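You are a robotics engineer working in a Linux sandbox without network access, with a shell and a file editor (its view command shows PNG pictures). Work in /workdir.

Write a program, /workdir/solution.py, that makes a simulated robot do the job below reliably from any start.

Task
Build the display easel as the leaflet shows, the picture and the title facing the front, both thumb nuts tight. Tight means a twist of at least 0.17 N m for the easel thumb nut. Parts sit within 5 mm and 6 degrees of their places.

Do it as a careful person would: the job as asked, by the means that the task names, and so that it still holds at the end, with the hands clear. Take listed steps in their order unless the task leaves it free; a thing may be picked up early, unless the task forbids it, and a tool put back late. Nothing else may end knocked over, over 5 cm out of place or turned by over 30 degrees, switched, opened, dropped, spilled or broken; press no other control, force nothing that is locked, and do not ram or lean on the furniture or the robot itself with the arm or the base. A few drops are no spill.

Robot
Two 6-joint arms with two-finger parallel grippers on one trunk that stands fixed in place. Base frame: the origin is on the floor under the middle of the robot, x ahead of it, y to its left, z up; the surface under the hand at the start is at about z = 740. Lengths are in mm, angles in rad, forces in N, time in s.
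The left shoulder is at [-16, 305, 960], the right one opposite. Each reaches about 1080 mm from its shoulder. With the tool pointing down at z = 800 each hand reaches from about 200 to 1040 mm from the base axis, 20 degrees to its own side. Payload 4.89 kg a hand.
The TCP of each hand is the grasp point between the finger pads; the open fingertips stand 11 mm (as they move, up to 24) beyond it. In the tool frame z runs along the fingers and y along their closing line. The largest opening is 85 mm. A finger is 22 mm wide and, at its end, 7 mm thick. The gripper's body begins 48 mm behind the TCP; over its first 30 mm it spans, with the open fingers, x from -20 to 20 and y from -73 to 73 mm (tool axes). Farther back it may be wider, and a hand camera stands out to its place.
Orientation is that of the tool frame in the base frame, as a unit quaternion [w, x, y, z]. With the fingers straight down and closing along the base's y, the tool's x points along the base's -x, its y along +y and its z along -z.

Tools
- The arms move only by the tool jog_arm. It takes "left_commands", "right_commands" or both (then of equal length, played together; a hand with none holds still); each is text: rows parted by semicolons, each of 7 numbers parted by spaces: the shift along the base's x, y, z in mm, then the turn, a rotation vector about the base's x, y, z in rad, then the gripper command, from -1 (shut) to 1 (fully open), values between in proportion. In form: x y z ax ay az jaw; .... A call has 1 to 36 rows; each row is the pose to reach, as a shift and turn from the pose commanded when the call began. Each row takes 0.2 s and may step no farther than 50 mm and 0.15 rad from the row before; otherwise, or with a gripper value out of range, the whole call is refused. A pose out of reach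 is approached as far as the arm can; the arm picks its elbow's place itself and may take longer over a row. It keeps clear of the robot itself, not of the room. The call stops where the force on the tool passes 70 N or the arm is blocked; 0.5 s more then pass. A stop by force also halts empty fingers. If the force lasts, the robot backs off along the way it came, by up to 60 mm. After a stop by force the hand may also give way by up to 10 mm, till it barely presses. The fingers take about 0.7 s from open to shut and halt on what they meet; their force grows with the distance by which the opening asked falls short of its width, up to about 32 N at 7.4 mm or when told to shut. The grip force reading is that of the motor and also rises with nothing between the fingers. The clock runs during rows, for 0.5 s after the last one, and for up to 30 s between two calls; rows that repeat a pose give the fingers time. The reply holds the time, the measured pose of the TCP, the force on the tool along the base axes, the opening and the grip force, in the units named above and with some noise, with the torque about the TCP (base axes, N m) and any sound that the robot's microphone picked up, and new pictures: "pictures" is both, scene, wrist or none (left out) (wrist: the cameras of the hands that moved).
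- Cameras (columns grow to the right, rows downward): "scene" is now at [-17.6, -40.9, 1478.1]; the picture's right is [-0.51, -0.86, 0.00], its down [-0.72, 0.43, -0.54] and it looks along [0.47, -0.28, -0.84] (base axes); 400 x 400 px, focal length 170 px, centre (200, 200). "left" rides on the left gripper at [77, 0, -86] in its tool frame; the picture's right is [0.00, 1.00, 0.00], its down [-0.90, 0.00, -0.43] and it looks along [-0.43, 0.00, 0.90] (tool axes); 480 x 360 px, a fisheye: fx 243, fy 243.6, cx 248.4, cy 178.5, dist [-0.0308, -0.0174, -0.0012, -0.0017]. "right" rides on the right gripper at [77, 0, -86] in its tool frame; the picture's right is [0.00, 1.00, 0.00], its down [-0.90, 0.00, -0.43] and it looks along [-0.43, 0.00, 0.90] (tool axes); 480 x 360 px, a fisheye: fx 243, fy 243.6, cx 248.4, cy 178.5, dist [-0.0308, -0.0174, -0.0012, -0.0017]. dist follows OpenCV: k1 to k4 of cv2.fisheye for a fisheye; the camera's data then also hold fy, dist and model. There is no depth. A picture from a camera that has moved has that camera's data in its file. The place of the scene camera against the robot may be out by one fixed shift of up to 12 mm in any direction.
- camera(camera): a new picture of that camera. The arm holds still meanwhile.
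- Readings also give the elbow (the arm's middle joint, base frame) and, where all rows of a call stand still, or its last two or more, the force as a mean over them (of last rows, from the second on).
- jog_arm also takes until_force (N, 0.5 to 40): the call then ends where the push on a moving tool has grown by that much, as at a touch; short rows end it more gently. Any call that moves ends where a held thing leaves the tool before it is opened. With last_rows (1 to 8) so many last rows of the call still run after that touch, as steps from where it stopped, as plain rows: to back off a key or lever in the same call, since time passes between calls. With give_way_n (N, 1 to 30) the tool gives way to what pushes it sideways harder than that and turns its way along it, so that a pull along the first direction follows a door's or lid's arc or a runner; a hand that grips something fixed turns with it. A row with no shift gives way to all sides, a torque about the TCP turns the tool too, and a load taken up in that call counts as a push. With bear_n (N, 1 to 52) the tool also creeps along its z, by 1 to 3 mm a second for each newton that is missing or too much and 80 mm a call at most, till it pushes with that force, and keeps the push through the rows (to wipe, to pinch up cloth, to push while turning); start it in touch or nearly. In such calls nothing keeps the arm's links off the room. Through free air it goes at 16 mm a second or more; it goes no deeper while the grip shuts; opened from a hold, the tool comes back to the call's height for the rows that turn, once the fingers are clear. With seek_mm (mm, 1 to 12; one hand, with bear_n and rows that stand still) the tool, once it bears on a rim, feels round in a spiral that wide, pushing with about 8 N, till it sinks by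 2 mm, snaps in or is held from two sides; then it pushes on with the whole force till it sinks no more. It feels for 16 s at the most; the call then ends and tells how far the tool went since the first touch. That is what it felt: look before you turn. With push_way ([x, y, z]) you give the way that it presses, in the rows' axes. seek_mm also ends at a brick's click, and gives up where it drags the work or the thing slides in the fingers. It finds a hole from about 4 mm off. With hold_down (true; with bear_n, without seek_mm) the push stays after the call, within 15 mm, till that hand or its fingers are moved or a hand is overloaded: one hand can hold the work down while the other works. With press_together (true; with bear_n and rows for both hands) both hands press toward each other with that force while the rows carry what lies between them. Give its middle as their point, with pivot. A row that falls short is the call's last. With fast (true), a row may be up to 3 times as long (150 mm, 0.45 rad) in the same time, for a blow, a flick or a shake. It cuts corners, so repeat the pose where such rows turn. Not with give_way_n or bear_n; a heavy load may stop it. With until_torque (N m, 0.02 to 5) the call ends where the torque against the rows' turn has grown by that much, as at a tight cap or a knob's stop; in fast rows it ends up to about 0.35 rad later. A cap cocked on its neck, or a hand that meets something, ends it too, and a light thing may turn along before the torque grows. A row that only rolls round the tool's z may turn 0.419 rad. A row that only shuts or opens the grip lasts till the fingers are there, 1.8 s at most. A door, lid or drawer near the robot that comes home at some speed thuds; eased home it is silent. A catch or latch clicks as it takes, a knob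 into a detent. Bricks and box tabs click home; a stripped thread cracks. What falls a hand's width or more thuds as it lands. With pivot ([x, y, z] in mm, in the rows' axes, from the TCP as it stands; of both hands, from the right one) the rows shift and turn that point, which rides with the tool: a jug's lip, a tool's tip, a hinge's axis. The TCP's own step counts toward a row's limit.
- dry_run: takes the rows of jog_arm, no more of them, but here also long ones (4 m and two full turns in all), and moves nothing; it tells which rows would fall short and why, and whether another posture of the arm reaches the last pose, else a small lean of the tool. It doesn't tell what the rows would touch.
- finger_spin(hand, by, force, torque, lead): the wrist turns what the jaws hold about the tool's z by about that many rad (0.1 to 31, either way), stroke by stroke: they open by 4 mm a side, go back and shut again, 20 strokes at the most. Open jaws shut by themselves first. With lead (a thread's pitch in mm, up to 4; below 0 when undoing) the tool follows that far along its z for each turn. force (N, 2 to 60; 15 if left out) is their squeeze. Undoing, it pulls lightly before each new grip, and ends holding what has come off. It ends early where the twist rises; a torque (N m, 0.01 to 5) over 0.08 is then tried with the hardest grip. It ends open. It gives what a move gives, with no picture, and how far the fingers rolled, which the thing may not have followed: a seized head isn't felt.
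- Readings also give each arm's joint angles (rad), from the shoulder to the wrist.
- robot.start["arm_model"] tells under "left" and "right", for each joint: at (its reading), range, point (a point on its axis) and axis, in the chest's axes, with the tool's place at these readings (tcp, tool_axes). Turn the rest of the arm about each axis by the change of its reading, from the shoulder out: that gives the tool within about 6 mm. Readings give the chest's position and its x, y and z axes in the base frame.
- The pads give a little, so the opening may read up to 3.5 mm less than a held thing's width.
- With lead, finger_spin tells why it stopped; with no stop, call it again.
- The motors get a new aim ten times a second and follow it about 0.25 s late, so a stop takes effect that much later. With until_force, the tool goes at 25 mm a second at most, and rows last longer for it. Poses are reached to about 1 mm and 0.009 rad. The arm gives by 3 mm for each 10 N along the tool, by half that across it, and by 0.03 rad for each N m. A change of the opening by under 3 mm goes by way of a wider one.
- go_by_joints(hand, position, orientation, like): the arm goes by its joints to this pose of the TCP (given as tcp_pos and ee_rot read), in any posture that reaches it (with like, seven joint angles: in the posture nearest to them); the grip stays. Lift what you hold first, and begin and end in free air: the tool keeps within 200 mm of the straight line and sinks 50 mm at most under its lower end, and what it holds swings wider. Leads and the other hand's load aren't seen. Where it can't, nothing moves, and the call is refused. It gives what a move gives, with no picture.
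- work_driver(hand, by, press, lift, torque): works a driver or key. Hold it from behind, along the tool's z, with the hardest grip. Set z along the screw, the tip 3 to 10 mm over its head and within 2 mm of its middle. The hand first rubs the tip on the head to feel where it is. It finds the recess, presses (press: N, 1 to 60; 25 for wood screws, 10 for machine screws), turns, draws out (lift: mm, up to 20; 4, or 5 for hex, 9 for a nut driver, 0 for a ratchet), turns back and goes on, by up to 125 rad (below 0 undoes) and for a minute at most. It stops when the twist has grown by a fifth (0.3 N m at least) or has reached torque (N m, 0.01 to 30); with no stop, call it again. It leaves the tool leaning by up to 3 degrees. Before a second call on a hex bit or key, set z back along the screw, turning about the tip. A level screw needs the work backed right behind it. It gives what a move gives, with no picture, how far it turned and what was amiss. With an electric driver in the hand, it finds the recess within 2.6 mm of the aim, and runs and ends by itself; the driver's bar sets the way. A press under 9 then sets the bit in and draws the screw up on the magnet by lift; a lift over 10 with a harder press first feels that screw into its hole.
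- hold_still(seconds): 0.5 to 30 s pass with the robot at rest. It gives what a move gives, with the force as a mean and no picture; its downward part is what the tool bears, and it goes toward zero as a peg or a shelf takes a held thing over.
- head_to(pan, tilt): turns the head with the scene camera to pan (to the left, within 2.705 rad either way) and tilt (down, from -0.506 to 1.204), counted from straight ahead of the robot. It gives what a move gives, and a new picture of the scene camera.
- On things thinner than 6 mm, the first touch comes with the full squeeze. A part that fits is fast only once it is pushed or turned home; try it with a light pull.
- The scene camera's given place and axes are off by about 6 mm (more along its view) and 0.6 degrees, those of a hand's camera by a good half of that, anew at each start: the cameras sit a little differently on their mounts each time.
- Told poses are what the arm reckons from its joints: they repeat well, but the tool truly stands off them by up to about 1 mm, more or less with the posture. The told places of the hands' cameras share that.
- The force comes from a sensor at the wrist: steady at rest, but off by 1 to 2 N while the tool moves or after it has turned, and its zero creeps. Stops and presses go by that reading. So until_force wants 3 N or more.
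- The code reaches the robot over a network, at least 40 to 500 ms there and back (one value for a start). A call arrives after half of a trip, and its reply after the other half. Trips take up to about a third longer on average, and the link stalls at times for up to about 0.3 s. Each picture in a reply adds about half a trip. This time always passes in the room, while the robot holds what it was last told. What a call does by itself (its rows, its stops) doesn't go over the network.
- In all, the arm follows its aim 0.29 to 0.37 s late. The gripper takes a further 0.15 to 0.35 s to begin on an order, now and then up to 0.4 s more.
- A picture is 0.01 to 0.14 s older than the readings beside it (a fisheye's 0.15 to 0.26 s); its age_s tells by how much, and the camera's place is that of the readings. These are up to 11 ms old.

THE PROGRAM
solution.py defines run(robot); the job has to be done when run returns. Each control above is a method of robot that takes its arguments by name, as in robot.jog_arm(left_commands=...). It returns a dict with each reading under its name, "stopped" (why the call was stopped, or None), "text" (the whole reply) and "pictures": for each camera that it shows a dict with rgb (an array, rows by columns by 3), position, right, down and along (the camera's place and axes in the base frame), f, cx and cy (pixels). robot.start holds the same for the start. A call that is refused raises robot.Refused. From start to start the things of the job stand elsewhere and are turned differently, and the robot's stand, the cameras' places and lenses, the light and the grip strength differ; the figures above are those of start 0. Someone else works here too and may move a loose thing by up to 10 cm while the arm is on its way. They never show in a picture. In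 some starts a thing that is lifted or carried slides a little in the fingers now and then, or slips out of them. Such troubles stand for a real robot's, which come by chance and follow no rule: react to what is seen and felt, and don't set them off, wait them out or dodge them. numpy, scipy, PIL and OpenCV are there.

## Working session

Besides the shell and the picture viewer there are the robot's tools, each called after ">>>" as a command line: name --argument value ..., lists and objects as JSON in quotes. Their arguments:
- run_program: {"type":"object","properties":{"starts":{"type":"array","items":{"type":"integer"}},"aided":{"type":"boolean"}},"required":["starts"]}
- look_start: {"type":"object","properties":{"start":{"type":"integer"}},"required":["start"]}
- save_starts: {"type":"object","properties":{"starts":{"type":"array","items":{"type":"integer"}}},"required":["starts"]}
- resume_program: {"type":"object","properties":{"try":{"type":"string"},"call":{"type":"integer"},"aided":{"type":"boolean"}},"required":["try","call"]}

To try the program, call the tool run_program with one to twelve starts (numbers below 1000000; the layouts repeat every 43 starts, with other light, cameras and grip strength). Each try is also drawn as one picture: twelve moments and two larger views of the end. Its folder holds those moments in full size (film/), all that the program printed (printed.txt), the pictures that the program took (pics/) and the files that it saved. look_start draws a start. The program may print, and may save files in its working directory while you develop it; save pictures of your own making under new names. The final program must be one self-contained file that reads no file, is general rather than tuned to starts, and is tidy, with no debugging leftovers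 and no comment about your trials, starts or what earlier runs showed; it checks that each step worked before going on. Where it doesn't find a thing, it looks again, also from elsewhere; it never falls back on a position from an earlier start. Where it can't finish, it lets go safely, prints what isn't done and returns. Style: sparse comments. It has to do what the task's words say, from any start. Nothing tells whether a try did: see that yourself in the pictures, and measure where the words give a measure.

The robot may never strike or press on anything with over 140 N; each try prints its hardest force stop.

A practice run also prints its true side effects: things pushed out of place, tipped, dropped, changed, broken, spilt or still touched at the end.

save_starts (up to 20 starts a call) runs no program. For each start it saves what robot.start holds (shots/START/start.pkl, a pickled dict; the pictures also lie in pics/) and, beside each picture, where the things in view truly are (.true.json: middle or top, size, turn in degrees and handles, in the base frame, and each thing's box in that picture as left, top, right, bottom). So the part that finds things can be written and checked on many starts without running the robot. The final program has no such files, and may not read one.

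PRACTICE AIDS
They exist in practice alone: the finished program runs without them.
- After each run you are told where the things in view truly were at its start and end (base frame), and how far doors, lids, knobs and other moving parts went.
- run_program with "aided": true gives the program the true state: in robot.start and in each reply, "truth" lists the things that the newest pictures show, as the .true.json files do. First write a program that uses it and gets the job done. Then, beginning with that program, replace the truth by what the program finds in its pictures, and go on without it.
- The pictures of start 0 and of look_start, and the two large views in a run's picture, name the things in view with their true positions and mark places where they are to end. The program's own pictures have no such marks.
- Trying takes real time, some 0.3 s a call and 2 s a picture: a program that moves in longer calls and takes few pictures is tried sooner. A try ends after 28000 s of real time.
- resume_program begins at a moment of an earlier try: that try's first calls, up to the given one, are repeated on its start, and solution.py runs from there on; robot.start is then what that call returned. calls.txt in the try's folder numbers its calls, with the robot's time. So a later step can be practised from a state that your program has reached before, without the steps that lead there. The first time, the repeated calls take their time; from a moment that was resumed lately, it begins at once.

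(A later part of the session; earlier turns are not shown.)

```bash
cd /workdir; wc -l src/*.py; cat tmp/cfg.py; cat dev/build.sh; cat src/g_plan.py
```

```text
   105 src/a_geometry.py
   122 src/b_shapes.py
   285 src/c_vision.py
   318 src/d_motion.py
   334 src/e_find.py
   162 src/f_cell.py
   282 src/g_plan.py
   237 src/h_hand.py
   360 src/i_build.py
    64 src/y_run.py
  2269 total
import os
RESUME=None;LAST=13;CAP=2200
_G=[(POST,LEDGE,RAIL,NUT),(PEG,CLAMP,WASHER,TITLE),(POST,PICTURE,CLAMP,TITLE),(LEDGE,CLAMP,RAIL,NUT)]
DROPS={s:_G[s%4] for s in range(300)}
#!/bin/bash
# usage: build.sh final | build.sh [extra dev files...]
cd /workdir
python3 - "$@" <<'P'
import glob,sys
final=sys.argv[1:]==['final']
parts=[open(f).read().strip('\n') for f in sorted(glob.glob('src/[a-z]_*.py'))+([] if final else sys.argv[1:])]
text='\n\n\n'.join(parts)+'\n'
if final: text=''.join(l for l in text.splitlines(True) if not l.rstrip().endswith('#D'))
open('solution.py','w').write(text)
P
python3 -m py_compile solution.py && wc -l solution.py; rm -rf __pycache__

# ---------------------------------------------------------------- planning

HOVER = 55.0
SPARE = 50.0  # the cost of a grip that only serves a part which has rolled over


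class Grip:
    """A way to hold a part: T is the tool's pose in the part's frame, with the fingertips at tip."""

    def __init__(self, tip, side, lean, width, cost=0.0):
        self.T = pose(tip) @ hand_turn(side, lean) @ pose(-tip_reach(width) * Z)
        self.width, self.cost = width, cost


def corner_drop(lean):
    """How far the lower corner of a leaning fingertip is below its middle."""
    return 11 * abs(np.sin(lean * DEG))


PLINTH.grips = [Grip((0, 14.5, 25.2), side, 0, 81) for side in (0, 180)]
POST.grips = [Grip(put(turned(side * DEG * Z), (corner_drop(90 - lean) - 6.5, 0, 100)), side, lean, 16,
                   abs(lean - 55) / 5 + SPARE * (side != -90))
              for side in (-90, 0, 180) for lean in (45, 52, 60, 68, 76)]
PEG.grips = [Grip((0, -10.5, 1.2 + corner_drop(lean)), -90, lean, 20, lean - 26) for lean in (26, 33)]
LEDGE.grips = [Grip((-23.5 * s, 0, 2), 90 - 90 * s, 0, 44) for s in (1, -1)]
PICTURE.grips = [Grip((16 * s, 0, 76), 90 - 90 * s, 0, 16) for s in (1, -1)]
CLAMP.grips = [Grip((0, 0, 2), side, 0, 30) for side in (0, 180)]
RAIL.grips = [Grip((0, 0, 1.5), side, 0, 24) for side in (0, 180)]
WASHER.grips = [Grip((0, 0, 0.8), side, 0, 22, abs(side + 90) / 10) for side in (-90, -45, -135)]
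NUT.grips = [Grip((0, 0, 2), side, 0, 24.5, abs(side + 90) / 10) for side in (-90, -45, -135)]
TITLE.grips = [Grip((0, 2, RECESS_DEPTH + 1.5 + corner_drop(lean)), -90, lean, 64, lean - 16) for lean in (16, 24)]
for _shape, _axis, _count in ((POST, Z, 2), (PEG, Y, 2), (LEDGE, Z, 2), (CLAMP, Z, 2), (RAIL, Z, 2),
                              (WASHER, Z, 12), (NUT, Z, 12)):
    _shape.likenesses = [about(_shape.middle, 2 * np.pi * k / _count * _axis) for k in range(_count)]
for _shape in (RAIL, WASHER):
    _shape.likenesses += [about(_shape.middle, np.pi * X) @ _turn for _turn in _shape.likenesses]


class Step:
    """Fitting one part: its seat and the stroke that takes it there, in the plinth's frame, and how the hand leaves."""

    def __init__(self, name, shape, seat, stroke, rise, retreat=0):
        self.name, self.shape, self.seat = name, shape, pose(seat)
        self.travel, self.way, self.rise, self.retreat = norm(stroke), unit(stroke), rise, retreat
        self.placed, self.rolled = False, 0.0

    def way_out(self, hand):
        return self.rise * Z + self.retreat * unit(hand[:3, 0] * [1, 1, 0])


def leaflet_steps():
    def pair(shape, y, z, *rest):
        return [Step(f"{side} {shape.name}", shape, (x, y, z), *rest) for side, x in (("right", SPAN), ("left", -SPAN))]

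    def single(shape, y, z, *rest):
        return [Step(shape.name, shape, (0, y, z), *rest)]

    foot = PLINTH.high[2] - SOCKET_DEPTH
    shoulder, tip, peg = foot + SHOULDER, foot + STUD_TIP, foot + SLOT - 4.5
    ledge = peg + 9.2
    picture = ledge + LEDGE.high[2] - GROOVE_DEPTH
    clamp = picture + PICTURE.high[2] - CLAMP_GROOVE_DEPTH
    washer = shoulder + RAIL.high[2]
    nut = washer + WASHER.high[2]
    return (pair(POST, POST_Y, foot, -SOCKET_DEPTH * Z, 22, 20)
            + pair(PEG, POST_Y - 8, peg, 28 * Y, 30, 15)
            + single(LEDGE, POST_Y, ledge, (ledge - tip) * Z, 190)
            + single(PICTURE, POST_Y, picture, -GROOVE_DEPTH * Z, 50)
            + single(CLAMP, POST_Y, clamp, (clamp - tip) * Z, 50)
            + single(RAIL, POST_Y, shoulder, (shoulder - tip) * Z, 40)
            + pair(WASHER, POST_Y, washer, (washer - tip) * Z, 35)
            + pair(NUT, POST_Y, nut, (nut - tip) * Z, 35)
            + single(TITLE, RECESS_Y, PLINTH.high[2] - RECESS_DEPTH, -RECESS_DEPTH * Z, 35, 20))


class Hold:
    """One arm with one grip on a part; hand is the tool's pose in the frame of the part as it lies."""

    def __init__(self, arm, grip, hand, opening, cost):
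        self.arm, self.grip, self.hand, self.opening, self.cost = arm, grip, hand, opening, cost
        self.held = hand


def crowding(room):
    return 0.6 * max(0.0, 12 - room)


def backed(at, by):
    """The tool pose drawn back upward, in the plane between the fingers."""
    return pose(by * unit(Z - at[2, 1] * at[:3, 1])) @ at


def hold_for(arm, part, T, grip, likeness=np.eye(4), need=1.5):
    """How the arm would take the part, lying at T, with this grip; None if there is no room."""
    hand = likeness @ grip.T
    at = T @ hand
    if at[2, 2] > -0.45 or abs(at[2, 1]) > 0.72:
        return None
    poses = [at, backed(at, 20), backed(at, HOVER)]
    for play, cost in ((20, 0), (12, 2), (7, 6)):
        opening = min(WIDE, grip.width + play)
        room = arm.clearance(poses, opening, ignore=[part], near=arm.cell.under(part))
        if room > need:
            cost += arm.cell.chance.uniform(0, 4 * arm.cell.troubles)
            return Hold(arm, grip, hand, opening, grip.cost + cost + crowding(room) + abs(arm.solve(at)[0, 5]))
        if room < need - 8:
            break
    return None


def stroke_room(arm, step, plinth, grip_pose, width):
    start, end, out = (plinth @ pose(shift) @ step.seat @ grip_pose
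                       for shift in (-(step.travel + 35) * step.way, 0 * Z, step.way_out(grip_pose)))
    room = arm.clearance(lines(start, end, out), width + 16, ignore=arm.cell.built[:1 if step.shape is POST else None])
    if step.shape is NUT:
        hand = hand_balls(width + 16)
        spun = end @ turned(np.arange(12)[:, None] * np.pi / 6 * Z)
        room = min(room, gap_to(arm.cell.fixed, put(spun, hand[:, :3]), hand[:, 3] + 5))
    return room


def seatings(cell, step, plinth):
    """The arms and grips with which the step's part can be put in, each with a cost."""
    for arm, grip in itertools.product(cell.arms, step.shape.grips):
        room = stroke_room(arm, step, plinth, grip.T, grip.width)
        if room > 3:
            yield arm, grip, crowding(room) + abs(arm.solve(plinth @ step.seat @ grip.T)[0, 5])


def direct_holds(part, T, seats, need=1.5):
    """The holds on the part, lying at T, that suit one of the seatings."""
    for (arm, grip, cost), likeness in itertools.product(seats, part.shape.likenesses):
        hold = hold_for(arm, part, T, grip, likeness, need)
        if hold:
            hold.cost += cost + norm(arm.tool[:3, 3] - T[:3, 3]) / 200
            hold.held = grip.T
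            yield hold


def plain_holds(cell, part):
    """Ways to lift the part just to set it down elsewhere."""
    level, (length, width, height) = resting(part.shape, part.T)
    turns = part.shape.likenesses[:6] if part.shape in (WASHER, NUT) and abs(part.T[2, 2]) > 0.9 else [np.eye(4)]
    # Leaning fingers take the thin washer near their lower corners.
    grips = [Grip((x - 6 * (height < 7) * np.sign(lean) * np.cos(side * DEG), 0, max(0.9, height - 22) + corner_drop(lean)),
                  side, lean, width, abs(lean) / 4 + abs(x) / 8)
             for x in ((0, 45, -45, 80, -80) if length > 150 else (0,)) for side in (0, 180)
             for lean in (0, 12, -12, 26, -26, 40, -40) if abs(lean) < 3.5 * height]
    if part.shape is PLINTH:
        level, grips = np.eye(4), PLINTH.grips
    holds = [hold_for(arm, part, part.T, grip, turn @ level) for arm in cell.arms for grip in grips for turn in turns]
    return [h for h in holds if h and h.grip.width < WIDE - 3]


def next_tops(shape, T):
    """The sides that may come to the top next as a part at T is turned upright; none if it is upright."""
    goals = [Z, -Z] if shape in (RAIL, PEG, WASHER) else [Z]
    stages = {PEG: [Y], NUT: [X, -X, Y, -Y], WASHER: goals, TITLE: goals}.get(shape, [X, -X])
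    up = resting(shape, T)[0][:3, 2]
    return [] if shape is POST or max(goals @ up) > 0.9 else goals if max(stages @ up) > 0.9 else stages


def turning_holds(cell, part, T, need=1.5):
    """Holds with which the part, lying at T, can be turned a stage toward upright, to the pose hold.end."""
    shape = part.shape
    level, size = resting(shape, T)
    for top in next_tops(shape, T):
        pivot = frame(put(level, size * Z / 2), top, level[:3, 2])
        # A small part falls flat by itself from a slant.
        turn = np.arccos(top @ pivot[:3, 2]) / DEG - 25 * abs(top[2]) * (shape.length < 70)
        after = turned(-turn * DEG * Y) @ inv(pivot)
        heights = np.array([size[2] / 2, -put(after, shape.vertices)[:, 2].min()])
        width = np.ptp(bulk(shape) @ pivot[:3, 1])
        palm = hand_balls(width)[hand_balls(width)[:, 2] < -60]
        for share in (0.5, 0.42, 0.58, 0.33, 0.67) if width < 70 else ():
            leans = np.array([share, 1 - share]) * turn
            through = min(heights / np.cos(leans * DEG))
            depth = min(28 - through, *(heights - 1.2 - corner_drop(leans)) / np.cos(leans * DEG))
            for side, lean in ((0, leans[0]), (180, -leans[0])):
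                grip = Grip(put(turned(leans[0] * DEG * Y), -depth * Z), side, lean, width, 30 - 2 * (through + depth))
                if gap_to([Body(shape, inv(pivot @ grip.T))], palm[:, :3], palm[:, 3]) > 5:
                    for hold in filter(None, (hold_for(arm, part, T, grip, pivot, need) for arm in cell.arms)):
                        hold.end = raised(levelled(shape, T) @ pivot @ after, heights[1] - heights[0])
                        yield hold


def turned_place(cell, part):
    """A hold on the part and a free pose, a stage nearer to upright, to which it can bring it; or None."""
    holds = sorted(turning_holds(cell, part, part.T), key=lambda h: h.cost)[:24]
    for places in itertools.zip_longest(*[free_places(cell, part, hold.end) for hold in holds]):
        for hold, end in zip(holds, places):
            if end is not None and hold.arm.clearance([end @ hold.hand, raised(end @ hold.hand, HOVER)],
                                                      hold.grip.width + 16, ignore=[part], near=[cell.table]) > 3:
                if not next_tops(part.shape, end) or any(turning_holds(cell, part, end, 8)):
                    return hold, end
    return None


def raisings(cell, part, T):
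    """Ways to stand the picture up from lying at T: both hands' poses at its edges, in its frame, and its way."""
    def free(poses, hands, load):
        return all(arm.clearance(P @ hand, 0, [part], load and Body(PICTURE, inv(hand)), [cell.table], P @ other) > 1.5
                   for P in poses for arm, hand, other in zip(cell.arms, hands, hands[::-1]))

    for top, lean, sides in itertools.product((Z, X, -X, -Z), (35, 50, 15), ((1, -1), (-1, 1))):
        pivot = frame(PICTURE.middle + 8 * top, top, resting(PICTURE, T)[0][:3, 2])
        half = np.ptp(PICTURE.vertices @ pivot[:3, 1]) / 2
        hands = [pivot @ pose((0, side * half, 2.5), lean * DEG * Y) @ hand_turn(90 * side, 16)
                 @ pose((11, 0, -tip_reach(0))) for side in sides]
        if free([T, raised(T, HOVER)], spread(hands, 8), None):
            upright = levelled(PICTURE, levelled(PICTURE, T) @ pivot @ turned(-np.pi / 2 * Y) @ inv(pivot))
            for end in itertools.islice(free_places(cell, part, upright), 0, 60, 6):
                way = [T, raised(T, 80), raised(end, 35), end]
                if free(blend(*way[1:3], np.linspace(1, 0, 7)), hands, True) and free([end], spread(hands, 12), None):
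                    yield hands, way


def spread(hands, by):
    out = by * unit(hands[0][:3, 3] - hands[1][:3, 3])
    return [pose(out) @ hands[0], pose(-out) @ hands[1]]


def slides(cell, part):
    """Ways to press the fingertips on the part to slide it over the table."""
    level, (length, _, height) = resting(part.shape, part.T)
    opening, sides = (70, (90, -90)) if length > 100 else (4, range(0, 360, 45))
    found = []
    spots = (0, 55, -55) if length > 200 else (0,)
    for arm, x, side, lean in itertools.product(cell.arms, spots, sides, (18, -18, 30, -30, 42, -42)):
        corner = 11 * np.sign(lean) * hand_turn(side, lean)[:3, 0]
        grip = Grip(x * X + height * Z - corner, side, lean, opening)
        at = part.T @ level @ grip.T
        room = arm.clearance([at, raised(at, HOVER)], opening, ignore=[part], near=cell.under(part))
        if room > 3:
            found.append(Hold(arm, None, level @ grip.T, opening, 25 + abs(lean) / 4 + abs(x) / 5 + 2 * crowding(room)))
    return found


def is_free(cell, part, T, gap):
    """Whether the part would lie on the table at T, that far from all else."""
    corners = put(inv(cell.table.T) @ T, part.shape.corners)
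    if gap > 0 and (abs(corners[..., :2]) > TABLE.high[:2] - 2 * gap).any():
        return False
    spheres = body_balls(Body(part.shape, np.eye(4)))
    others = [b for b in cell.obstacles if b is not part and b is not cell.table]
    return gap_to(others, put(T, spheres[:, :3]), spheres[:, 3]) > gap


def free_places(cell, part, start):
    """The level moves of the pose start at which the part would lie free, the nearest first."""
    middle = put(start, part.shape.middle)
    moves = np.array(list(itertools.product(range(-600, 601, 25), range(-425, 426, 25),
                                            range(-180, 180, 60 if part.shape in (WASHER, NUT) else 20))))
    moves = moves[(abs(moves[:, :2] + put(inv(cell.table.T), middle)[:2]) < TABLE.high[:2] - 40).all(1)]
    effort = norm(moves[:, :2]) + abs(moves[:, 2]) * (0.8 if part.shape.length > 100 else 0.3)
    for x, y, yaw in moves[effort.argsort()[:4000]]:
        T = pose(cell.table.T[:3, :2] @ (x, y)) @ about(middle, yaw * DEG * Z) @ start
        if is_free(cell, part, T, 4 if part.shape is PLINTH else 10):
            yield T


def better_place(cell, part, suits):
    """A hold, and the nearest pose that suits to which it can bring the part; or None."""
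    holds = []
    may_slide = part.shape not in (PLINTH, PICTURE) or lies_flat(part.shape, part.T)
    for group in (plain_holds(cell, part), slides(cell, part) if may_slide else []):
        for arm in cell.arms:
            holds += sorted((h for h in group if h.arm is arm), key=lambda h: h.cost)[:5]
    holds.sort(key=lambda h: h.cost)
    flat = levelled(part.shape, part.T)
    low = part.shape is PICTURE or part.T[2, 3] - flat[2, 3] < 4
    for T in free_places(cell, part, flat) if holds else ():
        slid = T @ inv(flat) @ part.T
        can_slide = low and not holds[-1].grip and apart(flat, T)[1] < 0.9 and is_free(cell, part, lines(part.T, slid), -4)
        if (holds[0].grip or can_slide) and suits(T):
            for hold in (h for h in holds if h.grip or can_slide):
                at = (T if hold.grip else slid) @ hold.hand
                poses = [at, raised(at, HOVER)] if hold.grip else lines(part.T @ hold.hand, at, raised(at, HOVER))
                if hold.arm.clearance(poses, hold.opening, ignore=[part], near=[cell.table]) > 2.5:
                    return hold, T
    return None
```

```bash
cd /workdir; cat src/h_hand.py
```

```text
# ---------------------------------------------------------------- handling

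class Load(Body):
    """A part in the fingers: taken is how it sat there at first, and source is where it came from."""

    def __init__(self, shape, T, arm, grip):
        super().__init__(shape, T, held=True)
        self.width, self.taken, self.source, self.grip = arm.opening, T, arm.tool @ T, grip
        self.tries, self.balked = 0, False
        self.look = as_seen(self, arm.view(), arm.cell.built[1:])


def confirm(cell, part, view):
    """Trims the pose of a loose part from close by; it may have been moved since it was last seen."""
    shape, others = part.shape, [b for b in cell.loose + cell.built if b is not part]
    trials = [refit(t, [view], {0: (9, 1.5), 1: (9, 1.5)}, level_slack(part), others, level_pivot(t), 0.02)
              for t in ([part, end_for_end(part)] if shape in LOPSIDED else [part])]
    seen = max(trials, key=lambda t: evidence(t, [view], others) + 5 * (t is trials[0]))
    log('confirm #%d' % len(LOG), shape.name, seen.middle - part.middle, '%.2f %.0f q' % (seen.match, seen.seen), *['%.2f/%.0f' % (t.quality, evidence(t, [view], others)) for t in trials], err(cell, seen))  #D
    if seen.match > 0.5 and has_hue(seen, view):
        part.T = seen.T
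        if seen is trials[0]:
            return
    elif shape is PLINTH or shape in cell.fallen:
        cell.survey(part.middle)
    else:
        cell.loose.remove(part)
        known = [cell.leaflet] + [b for b in others if b.shape is not STAND or shape is not PICTURE]
        for moved in find(shape, 1, [view], cell.table, known, cell.plinth):
            cell.add(moved)
    raise Trouble(f"the {shape.name} is not as it was")


def see_load(arm, view):
    """Follows the held part, which may have slid down in the fingers or swung between them."""
    load, others = arm.load, arm.cell.built[1:]
    pivot = inv(load.T) @ frame(15 * Z, X, -view.tool[2, :3] * [1, 0, 1])
    swing = min(0.06, 2.5 / norm(load.shape.high - load.shape.middle))
    same = fit(Body(load.look, load.T, True), [view], [0.2, 0.2, 0.5, 0.002, 0.15 * swing, 0.002], others,
               pivot=pivot, reaches=(3, 2, 2))
    trials = [same] + [search(Body(load.look, load.T, True), [view], {0: (far, 1.5), 2: (12, 1), 4: (turn, swing)},
                              [0.5, 0.2, 2, 0.002, 0.15 * swing, 0.002], others, pivot=pivot)
                       for far, turn, least in ((0, 0, 25), (3, 0.25, 25 + load.shape.length / 5))
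                       if same.quality < 0.8 and same.seen > least]
    moves = [apart(t.T @ pivot, same.T @ pivot) for t in trials]
    merits = [t.quality + 0.08 * (t is same) - 0.008 * shift - 0.6 * turn for t, (shift, turn) in zip(trials, moves)]
    best = trials[np.argmax(merits)]
    HELD.append((len(LOG), arm.name, load.shape.name, load.T, load.first))  #D
    D = inv(load.T @ pivot) @ best.T @ pivot  #D
    if best.match > 0.5:
        load.T = best.T
    load.match = best.match  #D
    if best is not same or norm(D[:3, 3]) > .6 or norm(rotvec(D)) > .012 or best.match <= .5: log(' inhand #%d' % len(LOG), 'SLID' * (best is not same), D[:3, 3], '%.1f s%.0f q' % (rotvec(D)[1] / DEG, same.seen), *['%.2f' % t.quality for t in trials], err(arm.cell, Body(load.shape, arm.tool @ load.T)))  #D


def grasp(cell, part, hold, way_out):
    """Goes the last of the way to the part and shuts the fingers on it."""
    arm, at = hold.arm, part.T @ hold.hand
    arm.settle(pose(way_out) @ at)
    try:
        if arm.reach(-way_out, 6) > 2.5:
            raise Bump(f"the fingers met something on the way to the {part.shape.name}")
        if cell.reading["stopped"]:
            arm.follow([raised(arm.aim, 1 + tip_reach(hold.grip.width) - tip_reach(arm.opening))], 3)
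        arm.set_opening(hold.grip.width - 12 if hold.grip.width > 50 else 0, pictures="wrist")
        note(arm, 'shut')  #D
        # Only its cross edges show whether a bar is still where it was along its length.
        level = resting(part.shape, part.T)[0]
        ends = fit(Body(part.shape, part.T), [arm.view()], [2, 2, 0.3, 0, 0, 0.02],
                   [b for b in cell.loose + cell.built if b is not part],
                   abs(part.shape.samples[:, 3:6] @ level[:3, 0]) < 0.7, level, (4, 3, 2))
        if not -3.6 < arm.opening - hold.grip.width < 2 or (ends.seen > 3 and ends.match < 0.46 - 0.1 * cell.troubles):
            log(' missed', ends.match, ends.seen)  #D
            raise Bump(f"the fingers missed the {part.shape.name}")
    except Trouble:
        arm.set_opening(max(hold.opening, arm.opening + 8 * (arm.opening < hold.opening - 2)))
        arm.follow([pose(way_out) @ at, raised(pose(way_out) @ at, 30)], 16)
        raise
    arm.load = Load(part.shape, pose((inv(arm.tool) @ at)[:3, 3] * [1, 0, 1]) @ inv(hold.held), arm, hold.grip)
    arm.load.first = len(LOG), arm.load.T  #D


def pick(cell, part, hold):
    arm = hold.arm
    confirm(cell, part, arm.look_from(backed(part.T @ hold.hand, HOVER), hold.opening))
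    at = part.T @ hold.hand
    over = backed(at, min(resting(part.shape, part.T)[1][2], 24) + 5)
    arm.lower(over)
    grasp(cell, part, hold, over[:3, 3] - at[:3, 3])
    (cell.built if part.shape is PLINTH else cell.loose).remove(part)
    arm.follow([raised(arm.aim, 35)], 12, pictures="wrist")
    see_load(arm, arm.view())


def let_go(arm, opening, way_out, **options):
    arm.aim, arm.load = arm.tool, None
    arm.set_opening(opening)
    arm.follow([pose(way_out) @ arm.aim], 14, **options)


def set_down(cell, arm, T, play=12):
    part = Body(arm.load.shape, levelled(arm.load.shape, T))
    part.quality = 1.0
    see_load(arm, arm.look_from(raised(T, 35) @ inv(arm.load.T)))
    arm.follow([raised(T, 22) @ inv(arm.load.T)], 12)
    left = arm.reach(-24.5 * Z, 5, 1.5)
    for force in (5, 8, 12):
        if left > 11:
            left = arm.reach(-left * Z, force, 1.5)
    if left > 11:
        cell.fallen.add(part.shape)
        if not arm.load.balked:
            arm.load.balked = True
            arm.follow([raised(arm.aim, 25)], 12)
            cell.survey()
            raise Trouble(f"the {part.shape.name} met something before it was down")
    note(arm, 'down')  #D
    if part.shape is PLINTH:
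        cell.plinth, cell.built, cell.site = part, [part], None
    else:
        cell.add(part)
    let_go(arm, arm.opening + play, HOVER * Z)


def put_back(cell, arm):
    """Lays the held part on the table, as near as can be to where it came from."""
    for T in free_places(cell, arm.load, levelled(arm.load.shape, arm.load.source)):
        at = T @ inv(arm.load.T)
        if arm.clearance([at, raised(at, HOVER)], min(WIDE, arm.opening + 8), near=[cell.table]) > 2:
            return set_down(cell, arm, T, 8)
    raise Trouble(f"there is no room to lay the {arm.load.shape.name} down")


def slide(cell, part, hold, T):
    arm = hold.arm
    confirm(cell, part, arm.look_from(raised(part.T @ hold.hand, HOVER), hold.opening))
    arm.lower(raised(part.T @ hold.hand, 8))
    arm.reach(-16 * Z, 5, 1.5)
    note(arm, 'touch')  #D
    end = T @ inv(levelled(part.shape, part.T)) @ arm.aim
    count = int(np.clip(apart(arm.aim, end)[0] / 6, 12, 34))
    arm.jog(blend(arm.aim, end, np.r_[0, np.linspace(0, 1, count)]), bear_n=6, push_way=[0, 0, -1])
    note(arm, 'slid')  #D
    part.T = T
    arm.reach(12 * Z, 20)
    arm.follow([raised(end, HOVER)], 16)


def carry_between(cell, start, end, rows, **options):
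    """Moves both hands as one, so that what is between them goes from start to end."""
    way = blend(start, end, np.sin(np.linspace(0, np.pi / 2, rows)) ** 2) @ inv(start)
    right, left = (arm.commands(way @ arm.aim) for arm in cell.arms)
    stopped = cell.call("jog_arm", **right, **left, **options)["stopped"]
    for arm in cell.arms:
        arm.aim = arm.tool if stopped else way[-1] @ arm.aim
        note(arm, 'both')  #D
    if stopped and not options:
        raise Bump(stopped)


def stand_up(cell, part):
    """Stands up the picture, which is too wide for one hand when it lies flat, between the fingertips of both."""
    confirm(cell, part, cell.look_at(part.middle, (210, 260, 320)))
    hands, way = next(raisings(cell, part, part.T), (None, None))
    if hands is None:
        return rearrange(cell, part, lambda T: any(raisings(cell, part, T)))
    log('stand_up', part.middle, part.T[2, :3], way[-1][2, :3], err(cell, part))  #D
    (first, second), beside = cell.arms, [part.T @ hand for hand in spread(hands, 8)]
    second.set_opening(0)
    first.go(raised(beside[0], HOVER), 0.1)
    second.go_past(raised(beside[1], HOVER))
    for arm, at in zip(cell.arms, beside):
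        arm.lower(at)
    across = unit(beside[1][:3, 3] - beside[0][:3, 3])
    try:
        first.reach(10 * across, 6, 1)
        if second.reach(-18 * across, 7, 0.6) < 2:
            raise Bump("the hands missed the picture")
        second.follow([pose(-2.5 * across) @ second.aim], 1)
        carry_between(cell, *way[:2], 14)
        carry_between(cell, *way[1:3], 34)
        carry_between(cell, way[2], raised(way[3], -3), 30, until_force=5)
    finally:
        for arm, at in zip(cell.arms, spread([first.aim, second.aim], 12)):
            arm.follow([at], 3)
        for arm in cell.arms:
            arm.follow([raised(arm.aim, 70)], 16)
    part.T = way[-1]
    cell.survey(part.middle)
    return True


def turn_over(cell, part):
    """Turns a part that has tumbled a stage toward upright, or else brings it to where there is more room for that."""
    def choice(T, need):
        return len(list(turning_holds(cell, part, T, need)))

    plan = turned_place(cell, part)
    if plan is None:
        now = choice(part.T, 1.5)
        return rearrange(cell, part, lambda T: choice(T, 10) > now)
    hold, end = plan
    log('turn_over', part.shape.name, hold.arm.name, part.T[2, :3], end[2, :3], put(end, part.shape.middle) - part.middle)  #D
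    pick(cell, part, hold)
    set_down(cell, hold.arm, end, 16)
    return True


def rearrange(cell, part, suits):
    """Brings the part to a pose that suits, or else clears another part out of the way to one."""
    def distance(shape, T):
        return norm(needed[:, None, :3] - body_balls(Body(shape, T))[:, :3]).min()

    plan = better_place(cell, part, suits)
    if plan is None:
        everything = cell.loose
        others = [b for b in everything if b is not part and b.shape not in (PICTURE, STAND)]
        cell.loose = [b for b in everything if b not in others]
        wish = better_place(cell, part, suits)
        cell.loose = everything
        needed = np.vstack([body_balls(part), body_balls(Body(part.shape, wish[1] if wish else part.T))])
        for part in sorted(others, key=lambda b: distance(b.shape, b.T)):
            if distance(part.shape, part.T) < 100:
                plan = better_place(cell, part, lambda T: distance(part.shape, T) > 110)
                if plan:
                    break
    if plan is None:
        return False
    hold, T = plan
    log('rearrange', part.shape.name, hold.arm.name, 'carry' if hold.grip else 'slide', put(T, part.shape.middle) - part.middle, rotvec(T @ inv(part.T)) / DEG)  #D
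    if hold.grip:
        pick(cell, part, hold)
        set_down(cell, hold.arm, T, hold.opening - hold.grip.width)
    else:
        slide(cell, part, hold, T)
    return True
```

```bash
cd /workdir; cat src/i_build.py src/y_run.py
```

```text
# ---------------------------------------------------------------- building

TIGHT, TIGHT_ENOUGH = 0.245, 0.21
# Where to try a part that does not go in at once: rings round the aim, and the aim again after each.
DABS = [(0.0, 0.0)] + [(r * np.sin(a * DEG), r * np.cos(a * DEG)) for radius, first in ((1.3, 0), (2.3, 30))
                       for r, a in zip([radius] * 6 + [0], np.add(first, (0, 180, 60, 240, 120, 300, 0)))]
# The hand's camera hardly shows a post that has slid toward the fingertips.
POST_DABS = DABS[:1] + [(0.0, y) for y in (-2.2, 2.2, -4.4, -6.6)] + DABS
# Parts that stand only this much too high when they miss their seats.
LAST_DROP = {PICTURE: GROOVE_DEPTH, CLAMP: CLAMP_GROOVE_DEPTH, TITLE: RECESS_DEPTH, NUT: 3.8}
# The built part that a part has to meet, and the offset of that one which is mere play.
GUIDES = {PEG: (POST, 0.0), PICTURE: (LEDGE, 0.0), CLAMP: (PICTURE, 0.4), WASHER: (RAIL, 1.0), NUT: (WASHER, 0.3)}


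def see_seat(cell, step, arm, views):
    """Where the held part has to end, as the views show it."""
    cell.see_easel(views, arm.load)
    seat = cell.plinth.T @ step.seat
    if step.shape in GUIDES:
        shape, play = GUIDES[step.shape]
        guide = min((b for b in cell.built if b.shape is shape), key=lambda b: norm(b.middle - seat[:3, 3]))
        slack = [1, 0.2, 0, 0, 0, 0] if shape is POST else [1.5, 1.5, 0.1, 0, 0, 0 if shape is WASHER else 0.015]
        spans = {0: (1, 1)} if shape is POST else {0: (5, 1), 1: (5, 1)}
        seen = refit(guide, views, spans, slack, cell.built + [arm.load], doubt=0.15)
        offset = put(seen.T @ inv(guide.T), seat[:3, 3])[:2] - seat[:2, 3]
        log(' guide', offset @ seat[:2, :2], '%.2f %.0f' % (seen.match, seen.seen), err(cell, seen))  #D
        if seen.match > 0.5 and seen.seen > 15:
            seat[:2, 3] += unit(offset) * max(0.0, norm(offset) - play)
    return seat


def approach(cell, step, arm):
    """Brings the held part before its seat, looking from two places on the way; returns the seat."""
    def hand(gap, aside):
        return seat @ pose(aside - (step.travel + gap) * step.way) @ inv(arm.load.T)

    seat, views = cell.plinth.T @ step.seat, []
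    overhead = -arm.load.T[0, :3] * [1, 1, 0]
    looks = {WASHER: (60 * overhead, 24 * overhead), NUT: (60 * overhead, 24 * overhead), LEDGE: (-60 * Y, 0 * Y),
             PICTURE: (-50 * Y, 0 * Y), CLAMP: (-50 * Y, 0 * Y), RAIL: (-40 * Y, 0 * Y)}
    for gap, wish in zip((28, 14), looks.get(step.shape, (0 * Y, 0 * Y))):
        aside = next((a for a in (wish, wish / 2, -wish / 2)
                      if arm.clearance(lines(hand(28, a), hand(gap, a), hand(gap, 0)), arm.opening, load=arm.load) > 6), 0)
        if views and apart(arm.tool, hand(gap, aside))[1] < 0.1:
            arm.follow([hand(28, aside), hand(gap, aside)], 14, pictures="wrist")
        else:
            arm.go(hand(gap, aside), pictures="wrist")
        views.append(arm.view())
        see_load(arm, views[-1])
        seat = see_seat(cell, step, arm, views)
        if not usable(cell, step, arm):
            raise Trouble(f"the {step.name} has slid too far in the fingers")
    return seat


def feel_in(step, arm, seat):
    """Feels the held part into its seat, or a nut onto the start of its thread; tells whether it went in."""
    def hand(gap, dab=(0, 0)):
        return seat @ pose(dab @ np.array([X, np.cross(X, step.way)]) - gap * step.way) @ inv(load.T)

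    def short(held):
        return (shape.corners - put(inv(seat) @ arm.tool @ held, shape.corners)) @ step.way

    shape, load, tried, stops = step.shape, arm.load, [], []
    gap, end, drop = step.travel + 4, THREAD * (shape is NUT), LAST_DROP.get(shape, 0)
    beyond, leeway = (1.3, 3) if shape is PEG else (5, 1.9 if drop else 8)
    dabs, caught = list({PEG: DABS[:3], POST: POST_DABS}.get(shape, DABS)), False
    while dabs:
        dab = dabs.pop(0)
        arm.follow([hand(gap, dab)], 8)
        arm.settle(hand(gap, dab))
        miss = seat[:3, :3].T @ (arm.tool[:3, 3] - hand(gap, dab)[:3, 3])  #D
        way = short(load.taken if drop else load.T).mean() - end + beyond
        arm.reach(way * seat[:3, :3] @ step.way, 5, 1.0, pictures="wrist")
        tried.append(put(inv(seat) @ arm.tool, load.T[:3, 3])[:2])
        first = short(load.taken).mean() - end  #D
        if drop and shape is not NUT and 1 < short(load.taken).mean() < 15:
            rubs = 2.2 * np.sin(np.r_[0, np.linspace(0, 2 * np.pi, 21), 0, 0])[:, None] * seat[:3, 0]
            arm.jog(pose(rubs) @ arm.aim, bear_n=5, push_way=[0, 0, -1], pictures="wrist")
        if shape not in (WASHER, NUT):
            see_load(arm, arm.view())
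        stop = short(load.taken if drop else load.T).mean() - end
        log(' dab', np.array(dab), 'miss', miss[:2], 'stop %.1f %.1f' % (first, stop), (inv(seat) @ arm.tool @ arm.load.T)[:3, 3], bool(arm.cell.reading['stopped']), err(arm.cell, Body(step.shape, seat)))  #D
        # A part that has slid down in the fingers stops early, but still lower than it did on the rim.
        if -4 < stop < leeway or (stop < 10 and any(0.7 * drop < s - stop < 1.4 * drop for s in stops)):
            return True
        stops.append(short(load.taken).mean() - end)
        if shape is POST and not caught and max(stops) - min(stops) > 2:
            caught, dabs = True, list(tried[np.argmin(stops)] + np.array(DABS))
        proud = short(load.T).max()
        gap = proud + 5 if step.travel > 40 else max(step.travel, proud) + 4
        arm.follow([hand(proud, dab), hand(gap, dab)], 8)
        if stop < 0:
            load.tries += 1
            break
    return False


def draw_out(step, arm, seat):
    left = step.travel + 28 + (inv(seat) @ arm.tool @ arm.load.T)[:3, 3] @ step.way
    arm.follow([pose(seat[:3, :3] @ step.way * -left) @ arm.aim], 8)


def usable(cell, step, arm):
    """Whether the part can be put in as it now sits in the fingers."""
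    load = arm.load
    if load.shape is not step.shape or load.grip not in step.shape.grips:
        return False
    shift, turn = apart(inv(load.T), load.grip.T)
    if shift < 2 and turn < 0.02:
        return True
    hand = hand_balls(load.width + 16)
    rooms = []
    for grip in (load.grip.T, inv(load.T)):
        poses = lines(*(cell.plinth.T @ pose(-gap * step.way) @ step.seat @ grip for gap in (step.travel + 28, 0)))
        rooms.append(gap_to(cell.built, put(poses, hand[:, :3]), hand[:, 3]))
    log(' usable? %.1f %.1f' % (shift, turn / DEG), np.array(rooms))  #D
    return (shift < 12 and turn < 0.3 and rooms[1] > min(rooms[0] - 2, 2)
            and stroke_room(arm, step, cell.plinth.T, inv(load.T), load.width) > 1)


def try_twist(arm):
    """Grips the nut and turns it on by small steps; returns the most twist that it bore with the hand at rest."""
    def moment(poses):
        return arm.jog(poses)[arm.name + "_moment"][2]

    unloaded, twist = np.mean([moment([arm.aim]) for _ in range(3)]), 0.0
    arm.set_opening(0)
    for _ in range(22):
        twist = max(twist, moment(arm.aim @ turned(np.outer([0.01, 0.02, 0.02], Z))) - unloaded)
        log('  tw %.2f' % (arm.cell.reading[arm.name + '_moment'][2] - unloaded))  #D
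        if twist > TIGHT:
            break
    arm.set_opening(38)
    log('  tw zero%.2f' % (arm.cell.reading[arm.name + '_moment'][2] - unloaded))  #D
    return twist


def start_thread(arm):
    arm.jog(arm.aim @ turned(np.linspace(0, 1.2, 11)[:, None] * Z), bear_n=6)


def reach_round(cell, step, T):
    """Sets the nearest hand, open, round the step's part, which is in the easel at T; returns its arm and grip."""
    arm, grip, _ = min(seatings(cell, step, cell.plinth.T), default=(None,) * 3,
                       key=lambda s: np.dot(apart(s[0].tool, T @ s[1].T), (0.1, 1)) + s[2])
    if arm is None:
        raise Trouble(f"no arm reaches the {step.name}")
    cell.see_easel([arm.look_from(raised(T @ grip.T, 40), grip.width + 20)])
    arm.follow([raised(T @ grip.T, 22)], 12)
    if arm.reach(-22 * Z, 6) > 2.5:
        arm.follow([raised(T @ grip.T, 40)], 12)
        raise Trouble(f"the fingers met something on the way to the {step.name}")
    return arm, grip


def tighten(cell, step):
    """Runs the nut down with the post held upright, and proves that it is tight."""
    def spin(by, **options):
        reply = cell.call("finger_spin", hand=arm.name, by=by, force=20, lead=PITCH * np.sign(by), **options)
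        note(arm, 'spun')  #D
        step.rolled += np.sign(by) * abs(reply["fingers rolled"])
        arm.aim = arm.tool
        arm.set_opening(38)
        arm.follow([home @ grip.T], 33)
        if "nothing" in (reply["stopped"] or ""):
            step.placed, step.rolled = False, 0.0
            raise Slip(cell.built.pop().shape, home[:3, 3])
        return reply["stopped"]

    if step.rolled > 10 * np.pi * THREAD / PITCH:
        raise Stuck(f"the {step.name} turns without getting tight")
    home = raised(cell.plinth.T @ step.seat, 2)
    arm, grip = reach_round(cell, step, raised(home, 3 * (step.rolled < 8)))
    try:
        if cell.troubles:
            arm.set_opening(0)
            start_thread(arm)
        for _ in range(6):
            resists = spin(12, torque=TIGHT)
            if resists and step.rolled < 8:
                spin(-step.rolled - 2)
                raise Trouble(f"the {step.name} binds at the start of its thread")
            if resists and step.rolled > 4 * THREAD / PITCH:
                twist = try_twist(arm)
                log(' twist %.3f' % twist)  #D
                print(f"{step.name}: bears a twist of {twist:.2f} N m")
                if twist > (TIGHT_ENOUGH if cell.troubles else TIGHT):
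                    return True
                break
        raise Trouble(f"the {step.name} does not get tight")
    finally:
        let_go(arm, 44, step.way_out(arm.tool))


def square_up(cell, step):
    """The posts have play: brings the head rail over its place; tells whether it is there."""
    if cell.site is None:
        cell.find_easel()
    views = [cell.look_at(put(cell.plinth.T @ step.seat, x * X), (220, 280, 340), (25, 35, 15), cell.plinth.T)
             for x in (50, -50)]
    cell.see_easel(views)
    seat = cell.plinth.T @ step.seat
    rail = refit(Body(RAIL, seat), views, {0: (7, 1), 1: (7, 1), 5: (3 * DEG, DEG)}, [2, 2, 0.3, 0, 0, 0.03],
                 [b for b in cell.built if b.shape is not RAIL], doubt=0.02)
    off = norm(put(rail.T, [SPAN * X, -SPAN * X]) - put(seat, [SPAN * X, -SPAN * X])).max()
    log(' square %.1f' % off, (inv(seat) @ rail.T)[:3, 3], '%.1f %.2f' % (heading(inv(seat) @ rail.T) / DEG, rail.match), err(cell, Body(RAIL, seat)))  #D
    if rail.match > 0.5 and off < min(2.2 + 0.6 * cell.troubles, 4.5):
        return True
    arm, grip = reach_round(cell, step, rail.T)
    arm.set_opening(0)
    arm.follow([seat @ grip.T], 1)
    let_go(arm, 44, step.way_out(arm.tool))
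    raise Trouble(f"it stood {off:.1f} mm off its place")


def inspect(cell, step, views):
    """The step's part as the views show it at its seat, or None; and whether it is home."""
    shape, axis = step.shape, int(abs(step.way).argmax())
    seat = cell.plinth.T @ step.seat @ pose(THREAD * (shape is NUT) * Z)
    swing = min(0.03, 4 / shape.length)
    slack = [1.5, 1.5, 1.5, swing, swing, 0 if shape in (WASHER, NUT) else swing]
    spans = {0: (4.5, 1.5), 1: (4.5, 1.5), 4: (swing, swing), axis: (12, 1.5)}
    seen = refit(Body(shape, seat), views, spans, slack, cell.built, pose(shape.middle), 0.12)
    out = put(inv(seat) @ seen.T, shape.corners) - shape.corners
    log(' seen #%d' % len(LOG), out.mean(0), rotvec(inv(seat) @ seen.T) / DEG, 'max %.1f %.2f %.0f' % (max(-out @ step.way), seen.match, seen.seen), err(cell, Body(shape, seat)))  #D
    if seen.match < 0.45 or min(out @ step.way) > 4 or (HUES[shape] is BRASS and not has_hue(seen, views[-1])):
        return None, False
    return seen, max(-out @ step.way) < 2.8 and norm(out.mean(0)) < 7 and apart(seen.T, seat)[1] < 5 * DEG


def check(cell, step, arm, load):
    """Checks the part that was let go. One that sits wrongly is taken out again."""
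    seat, views = cell.plinth.T @ step.seat, [arm.view()]
    for sides in ((0,), (-0.6, 0.6)):
        for side in sides:
            with contextlib.suppress(Trouble):
                views.append(cell.look_at(put(seat, step.shape.middle), (200, 260, 320), (50, 40, 30, 15),
                                          seat @ turned(side * Z)))
        try:
            cell.see_easel(views)
        except Trouble:
            cell.find_easel()
        part, home = inspect(cell, step, views)
        flip = right_way(part, views) if part and step.shape is PICTURE else np.eye(4)
        if home and np.allclose(flip, np.eye(4)):
            return
    if part is None:
        raise Slip(step.shape, seat[:3, 3])
    grip, way_out = load.grip, step.way_out(part.T @ load.grip.T)
    arm.go(pose(way_out) @ part.T @ grip.T, grip.width + 16)
    grasp(cell, part, Hold(arm, grip, grip.T, grip.width + 16, 0), way_out)
    draw_out(step, arm, seat)
    arm.load.T, arm.load.source = arm.load.T @ flip, load.source @ flip
    raise Trouble(f"the {step.name} did not sit right")


def put_in(cell, step, arm):
    load = arm.load
    load.tries += 1
    seat = approach(cell, step, arm)
    try:
        if not feel_in(step, arm, seat):
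            cell.site = None
            load.tries += apart(load.T, load.taken)[0] > 2
            raise Trouble(f"the {step.name} does not go home")
        if step.shape is NUT:
            upright = cell.plinth.T @ step.seat @ inv(load.T)
            arm.follow([pose((upright[:3, 3] - arm.aim[:3, 3]) * [1, 1, 0]) @ arm.aim], 3)
            start_thread(arm)
    except Slip as slip:
        print(f"{step.name}: {slip}")
        log('SLIP at seat')  #D
    except Trouble:
        draw_out(step, arm, seat)
        raise
    let_go(arm, load.grip.width + 16, step.way_out(arm.tool), pictures="wrist")
    check(cell, step, arm, load)
    cell.built.append(Body(step.shape, cell.plinth.T @ step.seat))
    step.placed, cell.troubles = True, 0


def fetch(cell, step):
    """Takes up a part for the step, or does what has to be done before that is possible."""
    parts = [b for b in cell.loose if b.shape is step.shape]
    if not parts:
        cell.survey()
        if not any(b.shape is step.shape for b in cell.loose):
            cell.fallen.add(step.shape)
            raise Trouble(f"the {step.shape.name} is not to be seen")
        return
    seats = list(seatings(cell, step, cell.plinth.T))
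    if not seats:
        raise Trouble(f"no arm reaches the place of the {step.name}")
    options = [(hold, part) for part in parts for hold in direct_holds(part, part.T, seats)
               if not next_tops(part.shape, part.T)]
    if options:
        hold, part = min(options, key=lambda o: o[0].cost + 400 * max(0, 0.55 - o[1].quality))
        return pick(cell, part, hold)
    for part in parts:
        if not next_tops(part.shape, part.T):
            if rearrange(cell, part, lambda T: any(direct_holds(part, T, seats, 9))):
                return
        elif (stand_up if lies_flat(part.shape, part.T) else turn_over)(cell, part):
            return
    cell.survey()
    raise Trouble(f"there is no way to take hold of the {step.shape.name}")


def advance(cell, steps, step):
    """Does the next thing that the step needs; tells whether the step is done."""
    if cell.site is None and len(cell.built) < 2 and not place_plinth(cell, steps):
        return False
    if cell.site is None:
        cell.find_easel()
    if step.placed:
        return step.shape is not NUT or tighten(cell, step)
    arm = next((a for a in cell.arms if a.load), None)
    if arm is None:
        fetch(cell, step)
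    elif arm.load.tries > 1 or not usable(cell, step, arm):
        put_back(cell, arm)
    else:
        put_in(cell, step, arm)
    return False


def place_plinth(cell, steps):
    """Works toward a plinth that faces the robot, with every step within reach; tells whether it does."""
    def suits(T, skew):
        return T[:3, 1] @ cell.table.T[:3, 1] > np.cos(skew * DEG) and all(
            any(grip.cost < SPARE for _, grip, _ in seatings(cell, step, T)) for step in steps)

    for arm in (a for a in cell.arms if a.load):
        put_back(cell, arm)
    if not cell.built:
        cell.survey()
        return False
    confirm(cell, cell.plinth, cell.look_at(cell.plinth.middle - 60 * cell.table.T[:3, 1], (210, 260, 320)))
    if suits(cell.plinth.T, 28):
        cell.site = cell.plinth.T
        return True
    rearrange(cell, cell.plinth, lambda T: all(suits(T @ pose(shift), 22) for shift in (3 * (X + Y), -3 * (X + Y))))
    return False


def bring_forward(cell, steps):
    """Brings out a small part that the easel would shut in behind it; tells whether there was none."""
    def shut_in(T):
        x, y, _ = put(inv(cell.plinth.T), T[:3, 3])
        return y > 0 and abs(x) < PLINTH.high[0] + 15

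    for arm in (a for a in cell.arms if a.load):
        put_back(cell, arm)
    for part in (b for b in cell.loose if b.shape.length < 70 and shut_in(b.T)):
        seats = list(seatings(cell, next(s for s in steps if s.shape is part.shape), cell.plinth.T))
        if rearrange(cell, part, lambda T: not shut_in(T) and (next_tops(part.shape, T) or any(direct_holds(part, T, seats, 9)))):
            return False
    return True

# ---------------------------------------------------------------- the job

def persist(cell, name, attempt):
    """Repeats the attempt till it reports success, looking round again after what goes wrong."""
    last, cell.troubles = None, 0
    for _ in range(60):
        try:
            trouble, last = last, None
            if isinstance(trouble, Slip):
                cell.fallen.add(trouble.shape)
                cell.site = None
                cell.survey(trouble.point)
            elif isinstance(trouble, Bump) or (trouble and cell.troubles % 3 == 0):
                cell.site = None
                cell.survey()
            if attempt():
                return
        except Trouble as trouble:
            print(f"{name}: {trouble}")
            log('TROUBLE', trouble, '#%d' % len(LOG))  #D
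            last, cell.troubles = trouble, cell.troubles + 1
            if cell.troubles > 11:
                break
    raise Stuck(f"the {name} could not be put in its place")


def stand_clear(cell):
    for arm in cell.arms * 3:
        with contextlib.suppress(Trouble):
            if arm.load:
                put_back(cell, arm)
    for arm in cell.arms * 2:
        with contextlib.suppress(Trouble):
            if arm.load:
                arm.reach((TABLE_HEIGHT - arm.tool[2, 3]) * Z, 4)
                let_go(arm, arm.opening + 8, HOVER * Z)
            if cell.table:
                arm.park()


def jobs_for(cell):
    steps = leaflet_steps()
    rail = next(step for step in steps if step.shape is RAIL)
    jobs = [(step.name, partial(advance, cell, steps, step)) for step in steps]
    jobs.insert(-1, ("top of the frame", partial(square_up, cell, rail)))
    return [("plinth", partial(place_plinth, cell, steps)), ("small parts", partial(bring_forward, cell, steps))] + jobs


def run(robot):
    cell = Cell(robot)
    jobs = jobs_for(cell)
    try:
        cell.get_bearings()
        while jobs:
            keep(cell, len(STATES) - 2, jobs[0][0])  #D
            persist(cell, *jobs[0])
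            jobs.pop(0)
        print("The easel is built.")
    except Exception as reason:
        import traceback; log(traceback.format_exc()[-1500:])  #D
        print(f"Stopped: {reason}. Not done: {', '.join(name for name, _ in jobs)}.")
        log('GIVE UP', reason)  #D
    stand_clear(cell)
```

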